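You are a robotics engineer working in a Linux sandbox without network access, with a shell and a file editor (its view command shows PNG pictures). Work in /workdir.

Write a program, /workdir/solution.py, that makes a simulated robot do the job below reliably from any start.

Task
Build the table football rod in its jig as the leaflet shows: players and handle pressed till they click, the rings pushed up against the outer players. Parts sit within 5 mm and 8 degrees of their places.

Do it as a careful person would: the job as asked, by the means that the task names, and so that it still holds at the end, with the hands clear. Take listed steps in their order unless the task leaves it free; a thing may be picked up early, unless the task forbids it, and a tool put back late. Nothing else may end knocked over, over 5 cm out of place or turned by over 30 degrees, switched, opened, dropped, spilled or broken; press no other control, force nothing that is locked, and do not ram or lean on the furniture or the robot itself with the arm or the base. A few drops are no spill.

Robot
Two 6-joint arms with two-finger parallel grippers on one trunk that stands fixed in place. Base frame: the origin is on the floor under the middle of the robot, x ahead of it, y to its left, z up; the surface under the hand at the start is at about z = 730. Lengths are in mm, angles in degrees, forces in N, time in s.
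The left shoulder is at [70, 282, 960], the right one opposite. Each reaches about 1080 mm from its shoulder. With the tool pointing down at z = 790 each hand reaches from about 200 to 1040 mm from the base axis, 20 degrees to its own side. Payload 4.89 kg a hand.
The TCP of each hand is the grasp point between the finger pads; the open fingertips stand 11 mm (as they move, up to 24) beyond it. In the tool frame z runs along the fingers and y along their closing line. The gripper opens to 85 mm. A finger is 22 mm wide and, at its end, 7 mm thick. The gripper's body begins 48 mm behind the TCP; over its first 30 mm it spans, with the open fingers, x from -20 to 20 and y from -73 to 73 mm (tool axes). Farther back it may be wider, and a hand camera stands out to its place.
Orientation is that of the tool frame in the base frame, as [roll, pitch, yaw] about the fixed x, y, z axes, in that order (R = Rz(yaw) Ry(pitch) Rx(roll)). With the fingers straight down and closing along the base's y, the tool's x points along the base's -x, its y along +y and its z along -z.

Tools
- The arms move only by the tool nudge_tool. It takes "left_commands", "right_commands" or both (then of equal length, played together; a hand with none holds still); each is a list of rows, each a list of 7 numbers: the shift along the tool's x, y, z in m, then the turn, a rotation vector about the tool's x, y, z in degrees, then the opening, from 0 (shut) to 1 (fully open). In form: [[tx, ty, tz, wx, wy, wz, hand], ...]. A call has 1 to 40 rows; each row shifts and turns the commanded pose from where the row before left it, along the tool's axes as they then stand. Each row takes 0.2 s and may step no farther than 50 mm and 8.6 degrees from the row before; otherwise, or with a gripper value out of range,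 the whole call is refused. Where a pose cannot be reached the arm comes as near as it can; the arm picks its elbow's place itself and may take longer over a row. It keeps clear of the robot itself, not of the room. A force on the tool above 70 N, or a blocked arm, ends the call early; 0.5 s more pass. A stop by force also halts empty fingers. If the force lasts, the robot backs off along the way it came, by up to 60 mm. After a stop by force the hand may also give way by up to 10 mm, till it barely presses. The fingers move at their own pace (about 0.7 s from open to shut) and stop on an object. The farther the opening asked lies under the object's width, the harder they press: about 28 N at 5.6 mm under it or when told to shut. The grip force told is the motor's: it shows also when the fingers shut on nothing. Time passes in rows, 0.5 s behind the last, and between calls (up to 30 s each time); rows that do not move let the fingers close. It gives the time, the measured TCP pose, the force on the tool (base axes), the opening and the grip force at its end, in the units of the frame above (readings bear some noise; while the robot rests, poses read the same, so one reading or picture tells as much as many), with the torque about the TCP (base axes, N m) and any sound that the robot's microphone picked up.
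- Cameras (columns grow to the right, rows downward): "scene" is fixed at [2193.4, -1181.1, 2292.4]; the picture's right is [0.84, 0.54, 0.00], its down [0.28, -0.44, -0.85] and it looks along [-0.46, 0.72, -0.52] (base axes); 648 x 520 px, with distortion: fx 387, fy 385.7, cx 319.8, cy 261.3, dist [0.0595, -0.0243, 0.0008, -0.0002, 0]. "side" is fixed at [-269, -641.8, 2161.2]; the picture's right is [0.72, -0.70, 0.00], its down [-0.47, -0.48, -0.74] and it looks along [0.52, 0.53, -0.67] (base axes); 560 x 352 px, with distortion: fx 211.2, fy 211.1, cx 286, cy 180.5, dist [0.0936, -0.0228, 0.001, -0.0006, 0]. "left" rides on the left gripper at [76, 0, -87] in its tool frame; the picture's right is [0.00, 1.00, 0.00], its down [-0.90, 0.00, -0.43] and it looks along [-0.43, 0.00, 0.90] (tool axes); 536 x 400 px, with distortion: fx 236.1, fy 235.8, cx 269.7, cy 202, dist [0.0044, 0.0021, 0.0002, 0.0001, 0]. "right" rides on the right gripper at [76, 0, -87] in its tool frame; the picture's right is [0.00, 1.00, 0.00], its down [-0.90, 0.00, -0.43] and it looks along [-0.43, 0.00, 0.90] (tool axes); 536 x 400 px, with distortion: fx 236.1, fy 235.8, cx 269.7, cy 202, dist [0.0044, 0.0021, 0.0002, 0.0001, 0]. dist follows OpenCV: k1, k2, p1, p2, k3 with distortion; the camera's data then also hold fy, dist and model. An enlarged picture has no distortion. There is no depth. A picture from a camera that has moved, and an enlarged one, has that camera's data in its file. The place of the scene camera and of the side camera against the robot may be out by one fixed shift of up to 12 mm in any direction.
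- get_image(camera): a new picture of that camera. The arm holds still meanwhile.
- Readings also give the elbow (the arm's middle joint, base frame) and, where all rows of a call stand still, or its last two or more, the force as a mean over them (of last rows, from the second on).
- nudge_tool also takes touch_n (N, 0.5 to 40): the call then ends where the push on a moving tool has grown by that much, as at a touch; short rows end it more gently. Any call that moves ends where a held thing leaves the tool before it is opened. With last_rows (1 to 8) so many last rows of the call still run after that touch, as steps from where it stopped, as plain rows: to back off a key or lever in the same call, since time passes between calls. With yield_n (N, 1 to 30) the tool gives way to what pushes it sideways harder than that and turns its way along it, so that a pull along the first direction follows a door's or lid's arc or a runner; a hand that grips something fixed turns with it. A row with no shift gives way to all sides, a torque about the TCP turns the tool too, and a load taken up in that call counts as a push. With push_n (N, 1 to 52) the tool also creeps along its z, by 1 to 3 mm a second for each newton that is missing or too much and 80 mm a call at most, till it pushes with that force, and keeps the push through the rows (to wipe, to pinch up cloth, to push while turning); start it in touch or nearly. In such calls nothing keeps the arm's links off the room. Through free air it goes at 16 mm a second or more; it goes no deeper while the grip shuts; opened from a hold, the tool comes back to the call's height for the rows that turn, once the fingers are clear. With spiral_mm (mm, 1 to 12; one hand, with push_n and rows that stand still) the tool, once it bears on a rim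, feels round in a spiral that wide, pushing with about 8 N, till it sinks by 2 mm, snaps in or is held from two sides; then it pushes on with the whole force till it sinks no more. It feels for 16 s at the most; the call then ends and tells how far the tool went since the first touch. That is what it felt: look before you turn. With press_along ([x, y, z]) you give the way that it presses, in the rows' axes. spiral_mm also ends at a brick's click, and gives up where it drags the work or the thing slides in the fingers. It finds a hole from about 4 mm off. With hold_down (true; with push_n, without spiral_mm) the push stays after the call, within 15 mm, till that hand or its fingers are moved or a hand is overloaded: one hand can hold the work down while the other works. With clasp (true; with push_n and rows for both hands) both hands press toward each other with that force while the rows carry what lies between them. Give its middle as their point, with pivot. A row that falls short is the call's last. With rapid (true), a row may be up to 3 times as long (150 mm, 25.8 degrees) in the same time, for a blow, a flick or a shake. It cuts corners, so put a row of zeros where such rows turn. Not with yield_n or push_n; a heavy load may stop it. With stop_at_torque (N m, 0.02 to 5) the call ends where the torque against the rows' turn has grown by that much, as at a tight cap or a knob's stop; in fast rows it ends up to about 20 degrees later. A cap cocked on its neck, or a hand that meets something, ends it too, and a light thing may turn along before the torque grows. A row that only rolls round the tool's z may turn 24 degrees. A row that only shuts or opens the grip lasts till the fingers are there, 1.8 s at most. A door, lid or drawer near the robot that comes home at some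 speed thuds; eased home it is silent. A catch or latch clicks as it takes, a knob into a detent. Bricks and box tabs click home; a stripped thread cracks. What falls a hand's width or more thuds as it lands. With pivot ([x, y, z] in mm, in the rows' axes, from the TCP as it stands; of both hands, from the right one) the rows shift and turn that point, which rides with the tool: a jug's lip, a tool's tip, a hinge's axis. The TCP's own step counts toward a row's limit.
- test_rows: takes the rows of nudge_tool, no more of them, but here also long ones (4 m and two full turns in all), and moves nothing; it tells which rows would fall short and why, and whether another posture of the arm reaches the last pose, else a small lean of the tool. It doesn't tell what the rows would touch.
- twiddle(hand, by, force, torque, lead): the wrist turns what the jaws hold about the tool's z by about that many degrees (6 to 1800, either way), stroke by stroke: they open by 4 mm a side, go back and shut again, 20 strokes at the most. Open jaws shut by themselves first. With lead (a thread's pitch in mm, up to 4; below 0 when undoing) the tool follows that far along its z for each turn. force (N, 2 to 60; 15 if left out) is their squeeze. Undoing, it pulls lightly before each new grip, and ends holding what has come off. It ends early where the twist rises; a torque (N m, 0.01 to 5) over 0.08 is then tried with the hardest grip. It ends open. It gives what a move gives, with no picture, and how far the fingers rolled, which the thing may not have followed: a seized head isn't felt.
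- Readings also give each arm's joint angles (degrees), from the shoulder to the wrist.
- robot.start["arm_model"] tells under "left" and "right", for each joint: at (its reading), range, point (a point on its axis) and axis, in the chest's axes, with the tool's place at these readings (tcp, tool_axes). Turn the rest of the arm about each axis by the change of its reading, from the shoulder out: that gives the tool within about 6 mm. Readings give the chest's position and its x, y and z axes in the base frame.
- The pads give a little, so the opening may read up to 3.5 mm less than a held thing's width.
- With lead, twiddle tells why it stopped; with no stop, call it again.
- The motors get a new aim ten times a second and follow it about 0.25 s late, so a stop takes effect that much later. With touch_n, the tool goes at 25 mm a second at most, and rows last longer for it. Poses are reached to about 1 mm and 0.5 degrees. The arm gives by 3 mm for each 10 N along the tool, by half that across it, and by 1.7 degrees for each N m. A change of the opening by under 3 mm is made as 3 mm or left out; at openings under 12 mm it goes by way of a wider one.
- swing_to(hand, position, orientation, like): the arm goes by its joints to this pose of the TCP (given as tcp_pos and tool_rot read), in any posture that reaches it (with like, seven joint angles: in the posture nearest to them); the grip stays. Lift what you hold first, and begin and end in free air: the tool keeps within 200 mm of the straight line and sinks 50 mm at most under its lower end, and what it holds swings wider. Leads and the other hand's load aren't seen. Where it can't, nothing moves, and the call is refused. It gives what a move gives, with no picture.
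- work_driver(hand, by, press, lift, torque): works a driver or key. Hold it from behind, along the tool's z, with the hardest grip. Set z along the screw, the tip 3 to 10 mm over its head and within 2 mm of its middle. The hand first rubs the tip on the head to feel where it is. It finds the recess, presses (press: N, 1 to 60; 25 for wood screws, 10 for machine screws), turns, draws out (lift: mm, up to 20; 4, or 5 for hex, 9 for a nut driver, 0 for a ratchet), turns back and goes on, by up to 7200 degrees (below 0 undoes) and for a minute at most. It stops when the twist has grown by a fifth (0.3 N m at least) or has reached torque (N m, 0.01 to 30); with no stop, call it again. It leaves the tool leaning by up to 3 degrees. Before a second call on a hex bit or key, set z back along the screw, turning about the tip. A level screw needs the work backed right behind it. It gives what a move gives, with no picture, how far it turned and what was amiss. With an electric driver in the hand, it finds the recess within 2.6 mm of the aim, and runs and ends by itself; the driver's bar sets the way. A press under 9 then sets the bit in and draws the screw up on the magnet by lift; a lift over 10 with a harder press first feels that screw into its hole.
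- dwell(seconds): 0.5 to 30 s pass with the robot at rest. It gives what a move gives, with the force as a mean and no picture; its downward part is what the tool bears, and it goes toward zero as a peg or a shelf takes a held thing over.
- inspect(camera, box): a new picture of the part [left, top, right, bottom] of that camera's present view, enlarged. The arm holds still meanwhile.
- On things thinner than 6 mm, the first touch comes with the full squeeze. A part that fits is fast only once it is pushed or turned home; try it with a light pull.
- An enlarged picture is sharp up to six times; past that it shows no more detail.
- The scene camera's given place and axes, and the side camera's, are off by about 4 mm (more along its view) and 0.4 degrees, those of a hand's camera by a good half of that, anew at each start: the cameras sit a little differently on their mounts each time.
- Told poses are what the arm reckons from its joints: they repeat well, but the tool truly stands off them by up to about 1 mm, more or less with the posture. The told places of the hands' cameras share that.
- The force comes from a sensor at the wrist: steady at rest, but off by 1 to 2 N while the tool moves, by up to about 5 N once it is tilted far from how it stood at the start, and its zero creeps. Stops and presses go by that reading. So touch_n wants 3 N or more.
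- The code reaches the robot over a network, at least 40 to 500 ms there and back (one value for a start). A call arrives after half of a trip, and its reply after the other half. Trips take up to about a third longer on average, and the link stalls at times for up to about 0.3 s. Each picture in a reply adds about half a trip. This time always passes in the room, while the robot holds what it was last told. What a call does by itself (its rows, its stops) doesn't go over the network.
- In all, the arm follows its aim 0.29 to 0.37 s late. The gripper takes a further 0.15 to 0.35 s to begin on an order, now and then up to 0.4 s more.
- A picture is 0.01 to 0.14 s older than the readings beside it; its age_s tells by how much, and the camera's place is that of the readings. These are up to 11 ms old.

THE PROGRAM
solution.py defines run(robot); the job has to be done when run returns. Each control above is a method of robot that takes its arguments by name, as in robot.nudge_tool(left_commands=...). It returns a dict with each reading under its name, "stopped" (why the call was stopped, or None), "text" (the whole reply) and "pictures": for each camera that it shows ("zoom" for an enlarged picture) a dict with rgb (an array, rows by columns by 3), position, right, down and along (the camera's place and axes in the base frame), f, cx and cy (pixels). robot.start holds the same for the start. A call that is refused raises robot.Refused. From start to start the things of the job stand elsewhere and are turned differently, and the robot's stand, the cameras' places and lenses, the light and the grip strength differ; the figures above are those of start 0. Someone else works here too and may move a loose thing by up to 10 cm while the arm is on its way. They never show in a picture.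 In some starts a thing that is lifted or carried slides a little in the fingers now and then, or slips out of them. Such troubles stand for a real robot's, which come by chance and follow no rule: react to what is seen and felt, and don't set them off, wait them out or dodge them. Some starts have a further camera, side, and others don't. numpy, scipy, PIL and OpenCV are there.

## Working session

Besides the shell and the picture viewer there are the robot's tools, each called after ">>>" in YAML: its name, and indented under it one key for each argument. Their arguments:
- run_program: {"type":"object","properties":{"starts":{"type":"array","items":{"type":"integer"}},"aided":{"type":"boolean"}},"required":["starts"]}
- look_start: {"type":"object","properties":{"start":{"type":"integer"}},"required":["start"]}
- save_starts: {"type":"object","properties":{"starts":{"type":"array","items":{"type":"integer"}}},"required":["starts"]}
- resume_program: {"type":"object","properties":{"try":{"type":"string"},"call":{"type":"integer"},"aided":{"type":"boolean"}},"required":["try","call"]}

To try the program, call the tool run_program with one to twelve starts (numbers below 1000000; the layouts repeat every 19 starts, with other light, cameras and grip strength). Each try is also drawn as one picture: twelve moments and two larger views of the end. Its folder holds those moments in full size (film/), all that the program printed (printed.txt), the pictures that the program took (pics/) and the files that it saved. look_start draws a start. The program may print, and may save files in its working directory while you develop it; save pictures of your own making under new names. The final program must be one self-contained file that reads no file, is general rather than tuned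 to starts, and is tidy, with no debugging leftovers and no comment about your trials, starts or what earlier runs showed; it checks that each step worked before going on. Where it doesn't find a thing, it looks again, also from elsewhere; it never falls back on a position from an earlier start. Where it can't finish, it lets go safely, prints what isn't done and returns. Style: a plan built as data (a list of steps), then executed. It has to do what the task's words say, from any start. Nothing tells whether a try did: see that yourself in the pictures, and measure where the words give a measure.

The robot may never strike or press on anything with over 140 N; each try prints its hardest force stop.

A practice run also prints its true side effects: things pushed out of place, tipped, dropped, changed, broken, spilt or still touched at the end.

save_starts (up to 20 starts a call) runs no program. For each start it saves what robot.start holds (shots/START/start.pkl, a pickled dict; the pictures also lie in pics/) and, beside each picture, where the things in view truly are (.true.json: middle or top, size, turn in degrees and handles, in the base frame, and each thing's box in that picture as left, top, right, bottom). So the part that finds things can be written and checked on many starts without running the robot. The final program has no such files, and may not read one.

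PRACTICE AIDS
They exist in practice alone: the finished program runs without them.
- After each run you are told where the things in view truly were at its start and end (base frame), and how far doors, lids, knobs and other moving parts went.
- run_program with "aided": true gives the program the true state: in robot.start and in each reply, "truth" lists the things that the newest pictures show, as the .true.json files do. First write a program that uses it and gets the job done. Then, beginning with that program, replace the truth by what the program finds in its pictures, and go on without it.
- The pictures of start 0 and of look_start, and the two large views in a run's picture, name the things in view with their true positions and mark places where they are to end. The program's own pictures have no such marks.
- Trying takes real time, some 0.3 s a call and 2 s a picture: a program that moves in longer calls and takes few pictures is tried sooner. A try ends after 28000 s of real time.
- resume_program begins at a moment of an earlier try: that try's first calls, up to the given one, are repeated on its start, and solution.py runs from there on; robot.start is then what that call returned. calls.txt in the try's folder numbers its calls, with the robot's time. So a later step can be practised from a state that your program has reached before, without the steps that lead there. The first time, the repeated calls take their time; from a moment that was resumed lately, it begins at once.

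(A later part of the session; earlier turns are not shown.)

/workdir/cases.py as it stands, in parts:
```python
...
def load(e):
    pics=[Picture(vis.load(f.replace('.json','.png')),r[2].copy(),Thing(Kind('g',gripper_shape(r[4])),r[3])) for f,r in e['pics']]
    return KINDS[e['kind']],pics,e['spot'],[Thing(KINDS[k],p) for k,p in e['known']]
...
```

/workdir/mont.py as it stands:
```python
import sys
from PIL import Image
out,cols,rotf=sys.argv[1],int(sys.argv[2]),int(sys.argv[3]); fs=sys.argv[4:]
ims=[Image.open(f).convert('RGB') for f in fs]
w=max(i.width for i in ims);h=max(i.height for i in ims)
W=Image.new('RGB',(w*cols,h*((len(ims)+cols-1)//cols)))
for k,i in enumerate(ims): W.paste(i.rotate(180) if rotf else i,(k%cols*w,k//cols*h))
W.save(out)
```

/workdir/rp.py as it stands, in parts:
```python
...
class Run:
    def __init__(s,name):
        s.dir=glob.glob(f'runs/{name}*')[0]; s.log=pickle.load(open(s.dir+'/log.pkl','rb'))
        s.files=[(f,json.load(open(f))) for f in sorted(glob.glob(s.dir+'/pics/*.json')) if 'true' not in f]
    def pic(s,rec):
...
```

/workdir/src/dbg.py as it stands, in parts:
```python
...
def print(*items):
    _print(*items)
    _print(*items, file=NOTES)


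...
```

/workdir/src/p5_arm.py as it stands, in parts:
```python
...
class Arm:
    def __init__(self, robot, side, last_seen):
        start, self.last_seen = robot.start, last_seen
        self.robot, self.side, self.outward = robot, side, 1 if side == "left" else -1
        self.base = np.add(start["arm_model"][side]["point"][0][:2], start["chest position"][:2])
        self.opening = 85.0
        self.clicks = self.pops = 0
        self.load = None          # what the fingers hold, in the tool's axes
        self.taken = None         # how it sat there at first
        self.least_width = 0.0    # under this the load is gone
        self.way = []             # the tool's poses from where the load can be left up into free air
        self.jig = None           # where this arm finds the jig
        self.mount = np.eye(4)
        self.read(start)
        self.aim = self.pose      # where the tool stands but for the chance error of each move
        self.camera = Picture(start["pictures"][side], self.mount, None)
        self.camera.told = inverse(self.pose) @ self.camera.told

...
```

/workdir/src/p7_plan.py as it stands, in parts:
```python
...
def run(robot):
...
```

>>> run_program:
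  starts: [610,611,612,613,614,615,616,617,618,619]

```text
start 610: the program ran to its end; ended at 641 s after 417 calls; force stops 0; side effects: none; picture: runs/060_start610/film.png
truly, at the start (base frame, mm): player back shell middle [625.0, 392.0, 739.0], turned -97.0 degrees; player back shell middle [368.0, -32.0, 739.0], turned -180.0 degrees; player back shell middle [522.0, -351.0, 739.0], turned 146.0 degrees; football rod middle [681.0, -30.0, 758.0], turned 0.0 degrees; spacer middle [622.0, 124.0, 749.0], turned 0.0 degrees; buffer middle [622.0, -24.0, 751.0], turned 91.0 degrees; spacer middle [622.0, 199.0, 749.0], turned 0.0 degrees; buffer middle [622.0, -89.0, 751.0], turned -90.0 degrees; bearing middle [622.0, 55.0, 753.0], turned 180.0 degrees; player front shell middle [383.0, 187.0, 737.0], turned 148.0 degrees; player front shell middle [425.0, 291.0, 737.0], turned 88.0 degrees; player front shell middle [576.0, -498.0, 737.0], turned 107.0 degrees; rod handle middle [622.0, -205.0, 750.0], turned -2.0 degrees; leaflet middle [879.0, 87.0, 863.0], turned -88.0 degrees
truly, at the end (base frame, mm): player back shell middle [506.0, 200.0, 770.0], turned -90.0 degrees; player back shell middle [506.0, 11.0, 770.0], turned -90.0 degrees; player back shell middle [506.0, -180.0, 770.0], turned -90.0 degrees; football rod middle [525.0, -23.0, 775.0], turned -180.0 degrees; spacer middle [525.0, -203.0, 774.0], turned 0.0 degrees; buffer middle [525.0, 243.0, 774.0], turned 180.0 degrees; spacer middle [525.0, 223.0, 774.0], turned 0.0 degrees; buffer middle [525.0, -223.0, 774.0], turned 0.0 degrees; bearing middle [525.0, -247.0, 774.0], turned 180.0 degrees; player front shell middle [506.0, 10.0, 782.0], turned -90.0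 degrees; player front shell middle [506.0, 200.0, 782.0], turned -90.0 degrees; player front shell middle [506.0, -180.0, 782.0], turned -90.0 degrees; rod handle middle [525.0, -323.0, 774.0], turned 1.0 degrees; wash nozzle middle [420.0, -840.0, 746.0], turned -90.0 degrees; wash nozzle middle [480.0, -840.0, 746.0], turned -90.0 degrees; wash nozzle middle [540.0, -840.0, 746.0], turned -90.0 degrees
The rod is built.

start 611: the program ran to its end; ended at 701 s after 405 calls; force stops 0; side effects: none; picture: runs/060_start611/film.png
truly, at the start (base frame, mm): player back shell middle [709.0, 383.0, 739.0], turned 150.0 degrees; player back shell middle [477.0, -302.0, 739.0], turned -173.0 degrees; player back shell middle [446.0, -98.0, 739.0], turned -174.0 degrees; football rod middle [731.0, -30.0, 758.0], turned 0.0 degrees; spacer middle [672.0, 124.0, 749.0], turned 0.0 degrees; buffer middle [672.0, -24.0, 751.0], turned 91.0 degrees; spacer middle [672.0, 199.0, 749.0], turned 0.0 degrees; buffer middle [672.0, -89.0, 751.0], turned -90.0 degrees; bearing middle [672.0, 55.0, 753.0], turned 180.0 degrees; player front shell middle [425.0, 69.0, 737.0], turned 19.0 degrees; player front shell middle [444.0, 337.0, 737.0], turned 147.0 degrees; player front shell middle [543.0, -477.0, 737.0], turned -62.0 degrees; rod handle middle [672.0, -205.0, 750.0], turned -2.0 degrees
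truly, at the end (base frame, mm): player back shell middle [555.0, 199.0, 770.0], turned -90.0 degrees; player back shell middle [557.0, -180.0, 770.0], turned -90.0 degrees; player back shell middle [556.0, 11.0, 770.0], turned -90.0 degrees; football rod middle [575.0, -24.0, 775.0], turned -180.0 degrees; spacer middle [576.0, -203.0, 774.0], turned 0.0 degrees; buffer middle [574.0, 242.0, 774.0], turned 1.0 degrees; spacer middle [574.0, 222.0, 774.0], turned 2.0 degrees; buffer middle [576.0, -223.0, 774.0], turned -180.0 degrees; bearing middle [576.0, -248.0, 774.0], turned -180.0 degrees; player front shell middle [556.0, 11.0, 782.0], turned -90.0 degrees; player front shell middle [555.0, 199.0, 782.0], turned -90.0 degrees; player front shell middle [557.0, -180.0, 782.0], turned -90.0 degrees; rod handle middle [577.0, -324.0, 774.0], turned 1.0 degrees; wash nozzle middle [470.0, -840.0, 746.0], turned -90.0 degrees; wash nozzle middle [530.0, -840.0, 746.0], turned -90.0 degrees; wash nozzle middle [590.0, -840.0, 746.0], turned -90.0 degrees
The rod is built.

start 612: the program ran to its end; ended at 703 s after 435 calls; force stops 0; side effects: none; picture: runs/060_start612/film.png
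truly, at the start (base frame, mm): player back shell middle [506.0, 353.0, 739.0], turned -69.0 degrees; player back shell middle [465.0, -185.0, 739.0], turned 160.0 degrees; player back shell middle [544.0, -400.0, 739.0], turned -169.0 degrees; football rod middle [781.0, -80.0, 758.0], turned 0.0 degrees; spacer middle [722.0, 74.0, 749.0], turned 0.0 degrees; buffer middle [722.0, -74.0, 751.0], turned 91.0 degrees; spacer middle [722.0, 149.0, 749.0], turned 0.0 degrees; buffer middle [722.0, -139.0, 751.0], turned -90.0 degrees; bearing middle [722.0, 5.0, 753.0], turned 180.0 degrees; player front shell middle [462.0, 145.0, 737.0], turned 150.0 degrees; player front shell middle [478.0, -32.0, 737.0], turned -171.0 degrees; player front shell middle [584.0, -560.0, 737.0], turned -125.0 degrees; rod handle middle [722.0, -255.0, 750.0], turned -2.0 degrees
truly, at the end (base frame, mm): player back shell middle [605.0, 149.0, 770.0], turned -90.0 degrees; player back shell middle [606.0, -39.0, 770.0], turned -90.0 degrees; player back shell middle [606.0, -230.0, 770.0], turned -90.0 degrees; football rod middle [625.0, -73.0, 775.0], turned -180.0 degrees; spacer middle [625.0, -253.0, 774.0], turned -180.0 degrees; buffer middle [624.0, 192.0, 774.0], turned -1.0 degrees; spacer middle [625.0, 172.0, 774.0], turned 0.0 degrees; buffer middle [626.0, -273.0, 774.0], turned 0.0 degrees; bearing middle [625.0, -297.0, 774.0], turned 180.0 degrees; player front shell middle [605.0, 149.0, 782.0], turned -90.0 degrees; player front shell middle [606.0, -40.0, 782.0], turned -90.0 degrees; player front shell middle [606.0, -230.0, 782.0], turned -90.0 degrees; rod handle middle [626.0, -373.0, 774.0], turned -180.0 degrees
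Trouble in 'put the handle on': the handle slipped out of the fingers
The rod is built.

start 613: the program ran to its end; ended at 785 s after 441 calls; force stops 0; side effects: none; picture: runs/060_start613/film.png
truly, at the start (base frame, mm): player back shell middle [522.0, 232.0, 739.0], turned 36.0 degrees; player back shell middle [465.0, -347.0, 739.0], turned 140.0 degrees; player back shell middle [674.0, -445.0, 739.0], turned -119.0 degrees; football rod middle [781.0, -130.0, 758.0], turned 0.0 degrees; spacer middle [721.0, 24.0, 749.0], turned 0.0 degrees; buffer middle [722.0, -124.0, 751.0], turned 91.0 degrees; spacer middle [722.0, 99.0, 749.0], turned 0.0 degrees; buffer middle [722.0, -189.0, 751.0], turned -90.0 degrees; bearing middle [722.0, -45.0, 753.0], turned 180.0 degrees; player front shell middle [663.0, 246.0, 737.0], turned -24.0 degrees; player front shell middle [461.0, 65.0, 737.0], turned 16.0 degrees; player front shell middle [589.0, -583.0, 737.0], turned -75.0 degrees; rod handle middle [722.0, -305.0, 750.0], turned -2.0 degrees
truly, at the end (base frame, mm): player back shell middle [606.0, 99.0, 770.0], turned -90.0 degrees; player back shell middle [606.0, -89.0, 770.0], turned -90.0 degrees; player back shell middle [605.0, -280.0, 770.0], turned -90.0 degrees; football rod middle [625.0, -123.0, 775.0], turned 180.0 degrees; spacer middle [625.0, -303.0, 774.0], turned 0.0 degrees; buffer middle [625.0, 142.0, 774.0], turned -180.0 degrees; spacer middle [625.0, 122.0, 774.0], turned 1.0 degrees; buffer middle [625.0, -323.0, 774.0], turned 180.0 degrees; bearing middle [624.0, -347.0, 774.0], turned 180.0 degrees; player front shell middle [606.0, 99.0, 782.0], turned -90.0 degrees; player front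 shell middle [606.0, -90.0, 782.0], turned -90.0 degrees; player front shell middle [605.0, -280.0, 782.0], turned -90.0 degrees; rod handle middle [625.0, -423.0, 774.0], turned 0.0 degrees
Trouble in 'thread the right buffer': the buffer slipped out of the fingers
The rod is built.

start 614: the program ran to its end; ended at 674 s after 434 calls; force stops 0; side effects: none; picture: runs/060_start614/film.png
truly, at the start (base frame, mm): player back shell middle [302.0, 150.0, 739.0], turned 177.0 degrees; player back shell middle [415.0, -384.0, 739.0], turned 107.0 degrees; player back shell middle [273.0, -308.0, 739.0], turned -136.0 degrees; football rod middle [581.0, -130.0, 758.0], turned 0.0 degrees; spacer middle [521.0, 24.0, 749.0], turned 0.0 degrees; buffer middle [522.0, -124.0, 751.0], turned 91.0 degrees; spacer middle [522.0, 99.0, 749.0], turned 0.0 degrees; buffer middle [522.0, -189.0, 751.0], turned -90.0 degrees; bearing middle [522.0, -45.0, 753.0], turned 180.0 degrees; player front shell middle [407.0, 254.0, 737.0], turned -60.0 degrees; player front shell middle [478.0, 166.0, 737.0], turned -98.0 degrees; player front shell middle [299.0, -511.0, 737.0], turned -131.0 degrees; rod handle middle [522.0, -305.0, 750.0], turned -2.0 degrees; leaflet middle [784.0, -111.0, 863.0], turned -93.0 degrees
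truly, at the end (base frame, mm): player back shell middle [406.0, 99.0, 770.0], turned -90.0 degrees; player back shell middle [407.0, -280.0, 770.0], turned -90.0 degrees; player back shell middle [407.0, -89.0, 770.0], turned -90.0 degrees; football rod middle [425.0, -123.0, 775.0], turned -180.0 degrees; spacer middle [426.0, -303.0, 774.0], turned 0.0 degrees; buffer middle [425.0, 142.0, 774.0], turned -180.0 degrees; spacer middle [425.0, 122.0, 774.0], turned 0.0 degrees; buffer middle [426.0, -323.0, 774.0], turned -180.0 degrees; bearing middle [426.0, -347.0, 774.0], turned 1.0 degrees; player front shell middle [406.0, 99.0, 782.0], turned -90.0 degrees; player front shell middle [407.0, -89.0, 782.0], turned -90.0 degrees; player front shell middle [407.0, -280.0, 782.0], turned -90.0 degrees; rod handle middle [426.0, -423.0, 774.0], turned 0.0 degrees
The rod is built.

start 615: the program ran to its end; ended at 675 s after 432 calls; force stops 0; side effects: none; picture: runs/060_start615/film.png
truly, at the start (base frame, mm): player back shell middle [435.0, 389.0, 739.0], turned -49.0 degrees; player back shell middle [328.0, -178.0, 739.0], turned -159.0 degrees; player back shell middle [392.0, -468.0, 739.0], turned 38.0 degrees; football rod middle [631.0, -30.0, 758.0], turned 0.0 degrees; spacer middle [572.0, 124.0, 749.0], turned 0.0 degrees; buffer middle [572.0, -24.0, 751.0], turned 91.0 degrees; spacer middle [572.0, 199.0, 749.0], turned 0.0 degrees; buffer middle [572.0, -89.0, 751.0], turned -90.0 degrees; bearing middle [572.0, 55.0, 753.0], turned 180.0 degrees; player front shell middle [560.0, 398.0, 737.0], turned 31.0 degrees; player front shell middle [342.0, 113.0, 737.0], turned 2.0 degrees; player front shell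 middle [435.0, -306.0, 737.0], turned 103.0 degrees; rod handle middle [572.0, -205.0, 750.0], turned -2.0 degrees; paper coaster middle [1075.0, 525.0, 1051.0], turned 180.0 degrees; leaflet middle [804.0, 67.0, 863.0], turned -80.0 degrees
truly, at the end (base frame, mm): player back shell middle [457.0, 199.0, 770.0], turned -90.0 degrees; player back shell middle [457.0, 11.0, 770.0], turned -90.0 degrees; player back shell middle [456.0, -180.0, 770.0], turned -90.0 degrees; football rod middle [476.0, -23.0, 775.0], turned 180.0 degrees; spacer middle [476.0, -203.0, 774.0], turned 0.0 degrees; buffer middle [476.0, 242.0, 774.0], turned 178.0 degrees; spacer middle [476.0, 222.0, 774.0], turned 1.0 degrees; buffer middle [475.0, -223.0, 774.0], turned 179.0 degrees; bearing middle [475.0, -247.0, 774.0], turned 180.0 degrees; player front shell middle [457.0, 199.0, 782.0], turned -90.0 degrees; player front shell middle [457.0, 11.0, 782.0], turned -90.0 degrees; player front shell middle [456.0, -180.0, 782.0], turned -90.0 degrees; rod handle middle [475.0, -323.0, 774.0], turned 0.0 degrees; wash nozzle middle [370.0, -840.0, 746.0], turned -90.0 degrees; wash nozzle middle [430.0, -840.0, 746.0], turned -90.0 degrees; wash nozzle middle [490.0, -840.0, 746.0], turned -90.0 degrees
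The rod is built.

start 616: the program ran to its end; ended at 689 s after 405 calls; force stops 0; side effects: none; picture: runs/060_start616/film.png
truly, at the start (base frame, mm): player back shell middle [483.0, 183.0, 739.0], turned -98.0 degrees; player back shell middle [397.0, -210.0, 739.0], turned 136.0 degrees; player back shell middle [537.0, -585.0, 739.0], turned -70.0 degrees; football rod middle [731.0, -130.0, 758.0], turned 0.0 degrees; spacer middle [671.0, 24.0, 749.0], turned 0.0 degrees; buffer middle [672.0, -124.0, 751.0], turned 91.0 degrees; spacer middle [672.0, 99.0, 749.0], turned 0.0 degrees; buffer middle [672.0, -189.0, 751.0], turned -90.0 degrees; bearing middle [672.0, -45.0, 753.0], turned 180.0 degrees; player front shell middle [572.0, 289.0, 737.0], turned 39.0 degrees; player front shell middle [426.0, 62.0, 737.0], turned -1.0 degrees; player front shell middle [495.0, -439.0, 737.0], turned 130.0 degrees; rod handle middle [672.0, -305.0, 750.0], turned -2.0 degrees; leaflet middle [909.0, -130.0, 863.0], turned -82.0 degrees
truly, at the end (base frame, mm): player back shell middle [557.0, 99.0, 770.0], turned -90.0 degrees; player back shell middle [557.0, -89.0, 770.0], turned -90.0 degrees; player back shell middle [557.0, -280.0, 770.0], turned -90.0 degrees; football rod middle [576.0, -124.0, 775.0], turned -180.0 degrees; spacer middle [576.0, -303.0, 774.0], turned 0.0 degrees; buffer middle [575.0, 142.0, 774.0], turned 180.0 degrees; spacer middle [575.0, 122.0, 774.0], turned 0.0 degrees; buffer middle [576.0, -324.0, 774.0], turned 180.0 degrees; bearing middle [576.0, -348.0, 774.0], turned -180.0 degrees; player front shell middle [557.0, 99.0, 782.0], turned -90.0 degrees; player front shell middle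 [557.0, -89.0, 782.0], turned -90.0 degrees; player front shell middle [557.0, -280.0, 782.0], turned -90.0 degrees; rod handle middle [576.0, -424.0, 774.0], turned 1.0 degrees
The rod is built.

start 617: the program ran to its end; ended at 622 s after 390 calls; force stops 0; side effects: none; picture: runs/060_start617/film.png
truly, at the start (base frame, mm): player back shell middle [500.0, 288.0, 739.0], turned 82.0 degrees; player back shell middle [331.0, -233.0, 739.0], turned 35.0 degrees; player back shell middle [356.0, -410.0, 739.0], turned 11.0 degrees; football rod middle [631.0, -30.0, 758.0], turned 0.0 degrees; spacer middle [572.0, 124.0, 749.0], turned 0.0 degrees; buffer middle [572.0, -24.0, 751.0], turned 91.0 degrees; spacer middle [572.0, 199.0, 749.0], turned 0.0 degrees; buffer middle [572.0, -89.0, 751.0], turned -90.0 degrees; bearing middle [572.0, 55.0, 753.0], turned 180.0 degrees; player front shell middle [408.0, 400.0, 737.0], turned 55.0 degrees; player front shell middle [329.0, 200.0, 737.0], turned 157.0 degrees; player front shell middle [473.0, -349.0, 737.0], turned 67.0 degrees; rod handle middle [572.0, -205.0, 750.0], turned -2.0 degrees; leaflet middle [808.0, -73.0, 863.0], turned -92.0 degrees
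truly, at the end (base frame, mm): player back shell middle [457.0, 199.0, 770.0], turned -90.0 degrees; player back shell middle [456.0, 11.0, 770.0], turned -90.0 degrees; player back shell middle [455.0, -180.0, 770.0], turned -90.0 degrees; football rod middle [475.0, -24.0, 775.0], turned 180.0 degrees; spacer middle [474.0, -203.0, 774.0], turned 0.0 degrees; buffer middle [476.0, 242.0, 774.0], turned 0.0 degrees; spacer middle [476.0, 222.0, 774.0], turned 0.0 degrees; buffer middle [474.0, -223.0, 774.0], turned 180.0 degrees; bearing middle [474.0, -247.0, 774.0], turned 0.0 degrees; player front shell middle [457.0, 199.0, 782.0], turned -90.0 degrees; player front shell middle [456.0, 11.0, 782.0], turned -90.0 degrees; player front shell middle [455.0, -180.0, 782.0], turned -90.0 degrees; rod handle middle [474.0, -323.0, 774.0], turned 0.0 degrees; wash nozzle middle [430.0, -840.0, 746.0], turned -90.0 degrees; wash nozzle middle [370.0, -840.0, 746.0], turned -90.0 degrees; wash nozzle middle [490.0, -840.0, 746.0], turned -90.0 degrees
The rod is built.

start 618: the program ran to its end; ended at 854 s after 413 calls; force stops 0; side effects: none; picture: runs/060_start618/film.png
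truly, at the start (base frame, mm): player back shell middle [697.0, 238.0, 739.0], turned 169.0 degrees; player back shell middle [611.0, -439.0, 739.0], turned -32.0 degrees; player back shell middle [482.0, -343.0, 739.0], turned 155.0 degrees; football rod middle [781.0, -130.0, 758.0], turned 0.0 degrees; spacer middle [721.0, 24.0, 749.0], turned 0.0 degrees; buffer middle [722.0, -124.0, 751.0], turned 91.0 degrees; spacer middle [722.0, 99.0, 749.0], turned 0.0 degrees; buffer middle [722.0, -189.0, 751.0], turned -90.0 degrees; bearing middle [722.0, -45.0, 753.0], turned 180.0 degrees; player front shell middle [527.0, 222.0, 737.0], turned 119.0 degrees; player front shell middle [484.0, -101.0, 737.0], turned -12.0 degrees; player front shell middle [560.0, -639.0, 737.0], turned 80.0 degrees; rod handle middle [722.0, -305.0, 750.0], turned -2.0 degrees; leaflet middle [959.0, -43.0, 863.0], turned -90.0 degrees
truly, at the end (base frame, mm): player back shell middle [607.0, 99.0, 770.0], turned -90.0 degrees; player back shell middle [606.0, -280.0, 770.0], turned -90.0 degrees; player back shell middle [606.0, -89.0, 770.0], turned -90.0 degrees; football rod middle [625.0, -123.0, 775.0], turned 180.0 degrees; buffer middle [626.0, 142.0, 774.0], turned 0.0 degrees; spacer middle [626.0, 122.0, 774.0], turned 17.0 degrees; buffer middle [625.0, -323.0, 774.0], turned 0.0 degrees; bearing middle [625.0, -347.0, 774.0], turned 0.0 degrees; player front shell middle [607.0, 99.0, 782.0], turned -90.0 degrees; player front shell middle [606.0, -89.0, 782.0], turned -90.0 degrees; player front shell middle [606.0, -279.0, 782.0], turned -90.0 degrees; rod handle middle [625.0, -423.0, 774.0], turned 176.0 degrees
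The rod is built.

start 619: the program ran to its end; ended at 649 s after 398 calls; force stops 0; side effects: none; picture: runs/060_start619/film.png
truly, at the start (base frame, mm): player back shell middle [457.0, 410.0, 739.0], turned -100.0 degrees; player back shell middle [366.0, -103.0, 739.0], turned -17.0 degrees; player back shell middle [456.0, -476.0, 739.0], turned 46.0 degrees; football rod middle [681.0, -30.0, 758.0], turned 0.0 degrees; spacer middle [622.0, 124.0, 749.0], turned 0.0 degrees; buffer middle [622.0, -24.0, 751.0], turned 91.0 degrees; spacer middle [622.0, 199.0, 749.0], turned 0.0 degrees; buffer middle [622.0, -89.0, 751.0], turned -90.0 degrees; bearing middle [622.0, 55.0, 753.0], turned 180.0 degrees; player front shell middle [368.0, 227.0, 737.0], turned -161.0 degrees; player front shell middle [356.0, 52.0, 737.0], turned -8.0 degrees; player front shell middle [453.0, -323.0, 737.0], turned -121.0 degrees; rod handle middle [622.0, -205.0, 750.0], turned -2.0 degrees; leaflet middle [826.0, -106.0, 863.0], turned -93.0 degrees
truly, at the end (base frame, mm): player back shell middle [506.0, 199.0, 770.0], turned -90.0 degrees; player back shell middle [506.0, 11.0, 770.0], turned -90.0 degrees; player back shell middle [507.0, -180.0, 770.0], turned -90.0 degrees; football rod middle [526.0, -23.0, 775.0], turned -180.0 degrees; spacer middle [526.0, -203.0, 774.0], turned 0.0 degrees; buffer middle [525.0, 243.0, 774.0], turned 177.0 degrees; spacer middle [525.0, 223.0, 774.0], turned 0.0 degrees; buffer middle [526.0, -223.0, 774.0], turned 180.0 degrees; bearing middle [526.0, -247.0, 774.0], turned 1.0 degrees; player front shell middle [506.0, 199.0, 782.0], turned -90.0 degrees; player front shell middle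 [506.0, 11.0, 782.0], turned -90.0 degrees; player front shell middle [507.0, -180.0, 782.0], turned -90.0 degrees; rod handle middle [526.0, -323.0, 774.0], turned 0.0 degrees; wash nozzle middle [420.0, -840.0, 746.0], turned -90.0 degrees; wash nozzle middle [480.0, -840.0, 746.0], turned -90.0 degrees; wash nozzle middle [540.0, -840.0, 746.0], turned -90.0 degrees
The rod is built.
```

```bash
cd /workdir && ls runs/060_start618/pics/*.png | tail -8; python3 mont.py v/m.png 2 0 $(ls runs/060_start618/pics/*.png | tail -4)
```

```text
runs/060_start618/pics/416_zoom.png
runs/060_start618/pics/423_zoom.png
runs/060_start618/pics/429_right.png
runs/060_start618/pics/431_right.png
runs/060_start618/pics/446_right.png
runs/060_start618/pics/448_right.png
runs/060_start618/pics/452_left.png
runs/060_start618/pics/459_left.png
```

View /workdir/v/m.png

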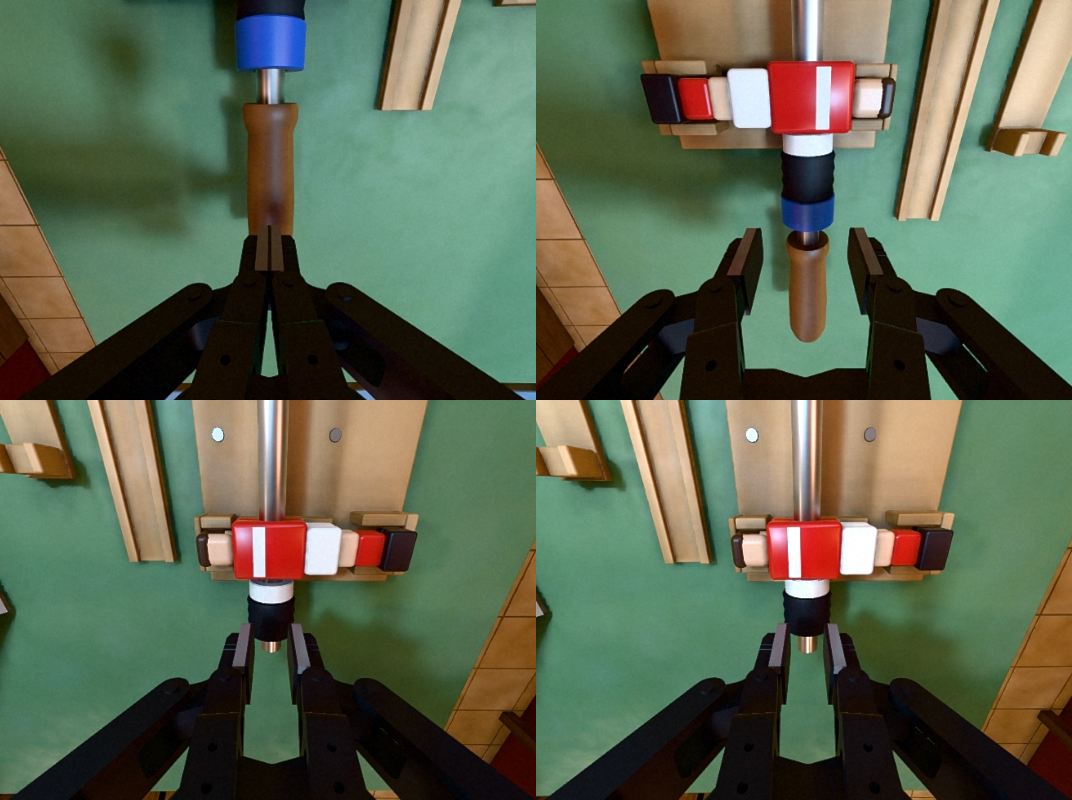

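```bash
cd /workdir && cat > t43.py <<'E'
import glob,json,numpy as np,subprocess,sys
fs=[]
for d in ('runs/059_start605','runs/060_start612','runs/060_start613','runs/059_start601'):
    P=[(f,json.load(open(f))) for f in sorted(glob.glob(d+'/pics/*.json')) if 'true' not in f]
    for a,b,c in zip(P,P[1:],P[2:]):
        pa,pb,pc=(np.array(x[1]['position']) for x in (a,b,c))
        if all('zoom' in x[0] for x in (a,b,c)) and abs(pa[1]-pc[1]-150)<12 and abs(pa[2]-pc[2])<6:
            print(d,a[0][-12:],pa.round(),pb.round()); fs+=[x[0].replace('.json','.png') for x in (a,b,c)]
subprocess.run(['python3','mont.py','v/m.png','3','0']+fs)
E
python3 t43.py; for d in runs/021_start0 runs/027_start19 runs/053_start411 runs/055_start411 runs/038_start101 runs/038_start107 runs/039_start112 runs/039_start117 runs/051_start310 runs/051_start312 runs/051_start313; do [ -f $d/notes.txt ] && { echo == $d; grep -B6 -A3 "slipped" $d/notes.txt | grep "grasp\|TRUE\|slipped\|examine" | cut -c1-110; }; done
```

```text
runs/059_start605 14_zoom.json [ 440. -311.  947.] [ 504. -387.  975.]
runs/059_start605 21_zoom.json [ 442. -265.  946.] [ 506. -340.  974.]
runs/060_start612 09_zoom.json [ 458. -324.  946.] [ 522. -399.  974.]
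runs/060_start612 18_zoom.json [ 409. -254.  945.] [ 473. -328.  973.]
runs/060_start612 18_zoom.json [ 635. -180.  946.] [ 697. -255.  973.]
runs/060_start613 71_zoom.json [638. 176. 946.] [701. 100. 974.]
runs/060_start613 74_zoom.json [ 540. -374.  945.] [ 603. -448.  974.]
runs/060_start613 81_zoom.json [ 588. -339.  946.] [ 651. -414.  974.]
runs/059_start601 18_zoom.json [ 461. -232.  947.] [ 525. -308.  974.]
runs/059_start601 59_zoom.json [375. 395. 947.] [439. 319. 975.]
== runs/027_start19
grasp left (726.1 154.9 765.6 | 119.3 -119.6 -15.4) 29.10 at (721.4 149.0 748.8 | 0.0 0.0 89.9)
      TRUE spacer [623.0, 286.0, 736.0] -83.00 0 [730.0, 742.0]
Trouble in 'thread the left spacer': the spacer slipped out of the fingers
== runs/055_start411
== runs/038_start101
grasp right (437.5 -464.0 756.9 | -178.4 -21.1 -0.3) 28.10 hold (-15.0 0.0 26.6 | 0.0 180.0 0.0) 0.00
Trouble in 'lay the right back shell': the back shell slipped out of the fingers
      TRUE player back shell [438.0, -448.0, 739.0] 142.00 0 [730.0, 748.0]
== runs/038_start107
grasp right (500.0 -502.4 756.5 | -30.9 -176.9 0.0) 27.90 hold (-15.0 0.0 26.6 | 0.0 180.0 0.0) 0.00
Trouble in 'lay the right front shell': the front shell slipped out of the fingers
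      TRUE player front shell [502.0, -491.0, 737.0] -118.00 0 [730.0, 744.0]
== runs/039_start112
grasp right (557.2 -308.1 756.1 | -179.0 17.9 0.1) 28.00 hold (-15.0 0.0 26.6 | 0.0 180.0 0.0) 0.00
Trouble in 'lay the middle back shell': the back shell slipped out of the fingers
      TRUE player back shell [563.0, -337.0, 739.0] -124.00 180 [730.0, 748.0]
== runs/039_start117
grasp right (475.0 -287.1 755.7 | 118.7 135.3 -0.2) 28.20 hold (-15.0 0.0 26.6 | 0.0 180.0 0.0) 0.00
Trouble in 'lay the right back shell': the back shell slipped out of the fingers
      TRUE player back shell [491.0, -283.0, 739.0] -158.00 0 [730.0, 748.0]
== runs/051_start310
grasp left (303.8 164.9 757.1 | -130.2 -123.8 0.7) 28.10 hold (-15.0 0.0 26.6 | 0.0 180.0 0.0) 0.00
Trouble in 'lay the left back shell': the back shell slipped out of the fingers
      TRUE player back shell [284.0, 195.0, 739.0] 39.00 180 [730.0, 748.0]
== runs/051_start312
grasp right (521.9 -589.2 756.0 | 30.8 -177.3 -0.2) 28.00 hold (-15.0 0.0 26.6 | 0.0 180.0 0.0) 0.00
Trouble in 'lay the right back shell': the back shell slipped out of the fingers
      TRUE player back shell [511.0, -577.0, 739.0] -69.00 0 [730.0, 748.0]
== runs/051_start313
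grasp right (515.9 285.1 756.1 | 179.3 -13.2 -0.0) 27.90 hold (-15.0 0.0 26.6 | 0.0 180.0 0.0) 0.00
Trouble in 'lay the left back shell': the back shell slipped out of the fingers
      TRUE player back shell [441.0, 288.0, 739.0] 91.00 180 [730.0, 748.0]
grasp left (421.2 391.0 755.7 | -171.6 53.3 0.2) 27.90 hold (-15.0 0.0 26.6 | 0.0 180.0 0.0) 0.00
Trouble in 'lay the left front shell': the front shell slipped out of the fingers
      TRUE player front shell [419.0, 357.0, 737.0] 24.00 0 [730.0, 744.0]
```

View /workdir/v/m.png

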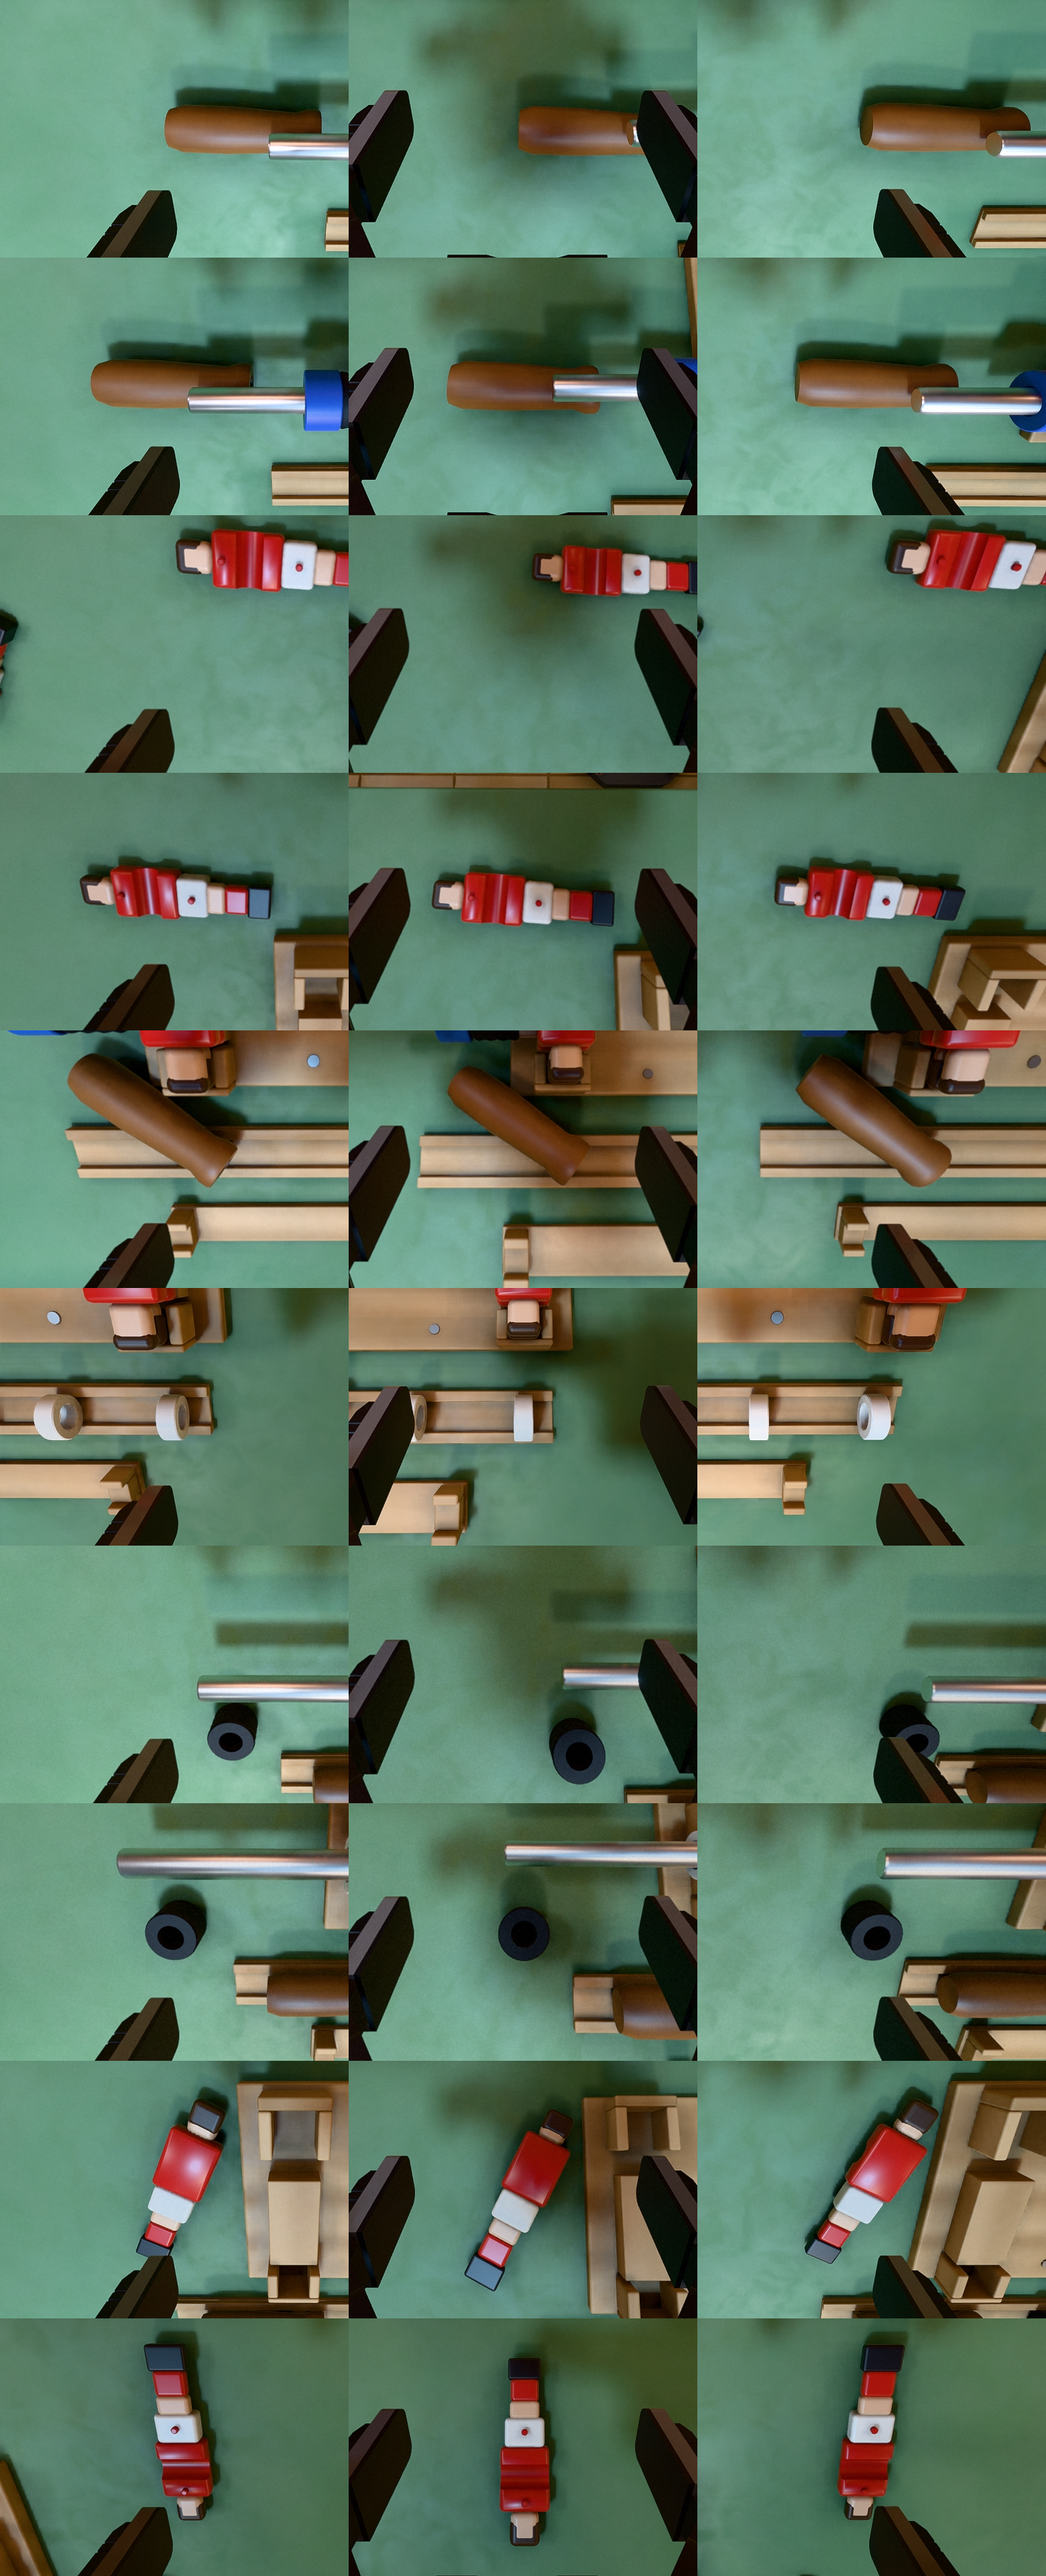

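```bash
cd /workdir && grep -c "no hand can take" runs/0[3-5]*/printed.txt | grep -v ":0"; for d in $(grep -l "no hand can take" runs/0[3-5]*/notes.txt); do echo "== $d"; grep -B3 "no hand can take" $d | grep "^examine\|^look" | cut -c1-150 | sed 's/(.*) ->//' | uniq | head -3; tail -1 $d | cut -c1-60; done; cat off.py; cat exp4.py
```

```text
runs/033_start13/printed.txt:1
runs/034_start11/printed.txt:4
runs/034_start19/printed.txt:4
runs/034_start3/printed.txt:4
runs/034_start4/printed.txt:4
runs/035_start11/printed.txt:4
runs/036_start11/printed.txt:1
runs/036_start19/printed.txt:3
runs/044_start112/printed.txt:4
runs/057_start501/printed.txt:1
runs/057_start503/printed.txt:8
runs/057_start504/printed.txt:6
runs/057_start505/printed.txt:8
== runs/033_start13/notes.txt
The rod is built.
== runs/034_start11/notes.txt
examine rod  (648.0 -29.9 748.0 | -0.3 -0.3 -89.9) 0.68
look rod (0.9 5.5 -6.7 | 0.0 -0.0 -0.1) 1.12
examine rod  (654.5 -32.5 737.2 | 0.6 0.7 -89.7) 0.89
Not done: lay the rod; lay the left front shell; press the l
== runs/034_start19/notes.txt
examine rod  (753.7 -72.6 741.1 | -2.5 -2.4 -93.0) 0.58
examine rod  (755.5 -81.1 739.6 | 0.2 0.2 -91.0) 0.90
examine rod  (755.9 -81.3 738.9 | 0.4 0.4 -90.9) 0.93
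Not done: lay the rod; lay the left front shell; press the l
== runs/034_start3/notes.txt
examine spacer  (550.6 193.5 772.3 | 5.0 -5.7 94.2) 0.71
examine spacer  (548.0 200.0 774.7 | -15.0 20.7 -177.6) 0.80
examine spacer  (547.1 198.6 776.3 | 43.1 -4.5 155.6) 0.75
Not done: thread the left spacer; thread the left buffer; th
== runs/034_start4/notes.txt
examine spacer  (597.2 146.4 775.3 | -80.6 -61.9 -78.9) 0.63
look buffer (3.2 7.1 -0.3 | 0.0 0.0 -1.4) 0.55
The rod is built.
== runs/035_start11/notes.txt
examine rod  (654.3 -26.5 739.4 | 0.5 0.5 -88.7) 0.78
examine rod  (654.2 -26.4 739.4 | 0.4 0.5 -88.7) 0.79
examine rod  (654.3 -26.4 739.5 | 0.5 0.5 -88.7) 0.77
Not done: lay the rod; lay the left front shell; press the l
== runs/036_start11/notes.txt
examine rod  (597.7 -31.6 746.5 | 1.5 1.3 -94.7) 0.73
Not done: lay the rod; lay the left front shell; press the l
== runs/036_start19/notes.txt
examine rod  (770.3 -80.3 749.7 | -1.9 -2.1 -86.3) 0.81
examine rod  (770.3 -80.2 749.6 | -2.0 -2.2 -86.4) 0.79
examine rod  (770.1 -80.2 749.8 | -2.0 -2.2 -86.3) 0.77
Not done: lay the rod; lay the left front shell; press the l
== runs/044_start112/notes.txt
examine handle  (626.8 -414.6 769.0 | -15.3 26.9 -85.7) 0.83
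examine handle  (626.6 -414.6 769.5 | 2.7 8.3 -89.5) 0.81
examine handle  (626.7 -414.5 769.1 | -10.3 21.5 -87.3) 0.81
Not done: put the handle on; press the handle home; push the
== runs/057_start501/notes.txt
examine buffer  (544.3 87.4 749.2 | 97.3 -10.6 144.8) 0.71
The rod is built.
== runs/057_start503/notes.txt
examine buffer  (578.5 23.5 753.4 | 3.3 -17.5 -2.8) 0.98
examine buffer  (577.6 22.2 753.9 | 0.1 -17.3 -3.3) 0.97
examine buffer  (577.8 22.2 753.5 | 0.8 -17.4 -3.2) 0.94
Not done: thread the right buffer; thread the bearing; put t
== runs/057_start504/notes.txt
examine handle  (690.7 -290.7 746.2 | 7.6 -7.3 -90.0) 0.84
examine handle  (690.7 -290.7 746.3 | 15.8 -15.6 -89.0) 0.85
examine handle  (690.7 -290.6 746.3 | 11.1 -10.4 -89.4) 0.87
Not done: put the handle on; press the left player if it has
== runs/057_start505/notes.txt
examine buffer  (552.1 162.4 758.6 | 0.4 -0.4 75.4) 0.97
examine buffer  (552.3 162.3 758.4 | 0.1 -0.1 75.4) 1.01
examine buffer  (552.5 162.4 758.0 | 0.8 0.3 75.3) 1.04
Not done: thread the right buffer; thread the bearing; put t
from dev import *
import pickle
def note(*a): pass
for f in sorted(glob.glob('/workdir/src/p[5-7]_*.py')): exec(compile(open(f).read(),f,'exec'))
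KINDS={k.name:k for k in (JIG,LEAFLET,ROD,*SHELLS,*RINGS,HANDLE)}
def offjob(st):
    job=Job.__new__(Job); job.last_seen={}; job.misses=0
    for name in ("fixed","built","loose"): setattr(job,name,[Thing(KINDS[k],p.copy()) for k,p in st[name]])
    job.arm_for=lambda *a: 'arm'
    return job

def experiment(job, spy):
    global Job, PLAN
    arm = job.arms["right"]
    arm.clicks = 3
    arm.read(spy._r.start)
    arm.aim, arm.opening = arm.pose, arm.width
    job.out = [arm]
    job.forget(next(t for t in job.loose if t.kind is BUFFER))
    job.last_seen[BUFFER] = level((620, -240, 800), 0)
    note("joints", job.joints())
    job.recover()
    Job = lambda robot: job
    PLAN = PLAN[[s.text for s in PLAN].index("thread the right buffer"):]
    _run(spy)
```

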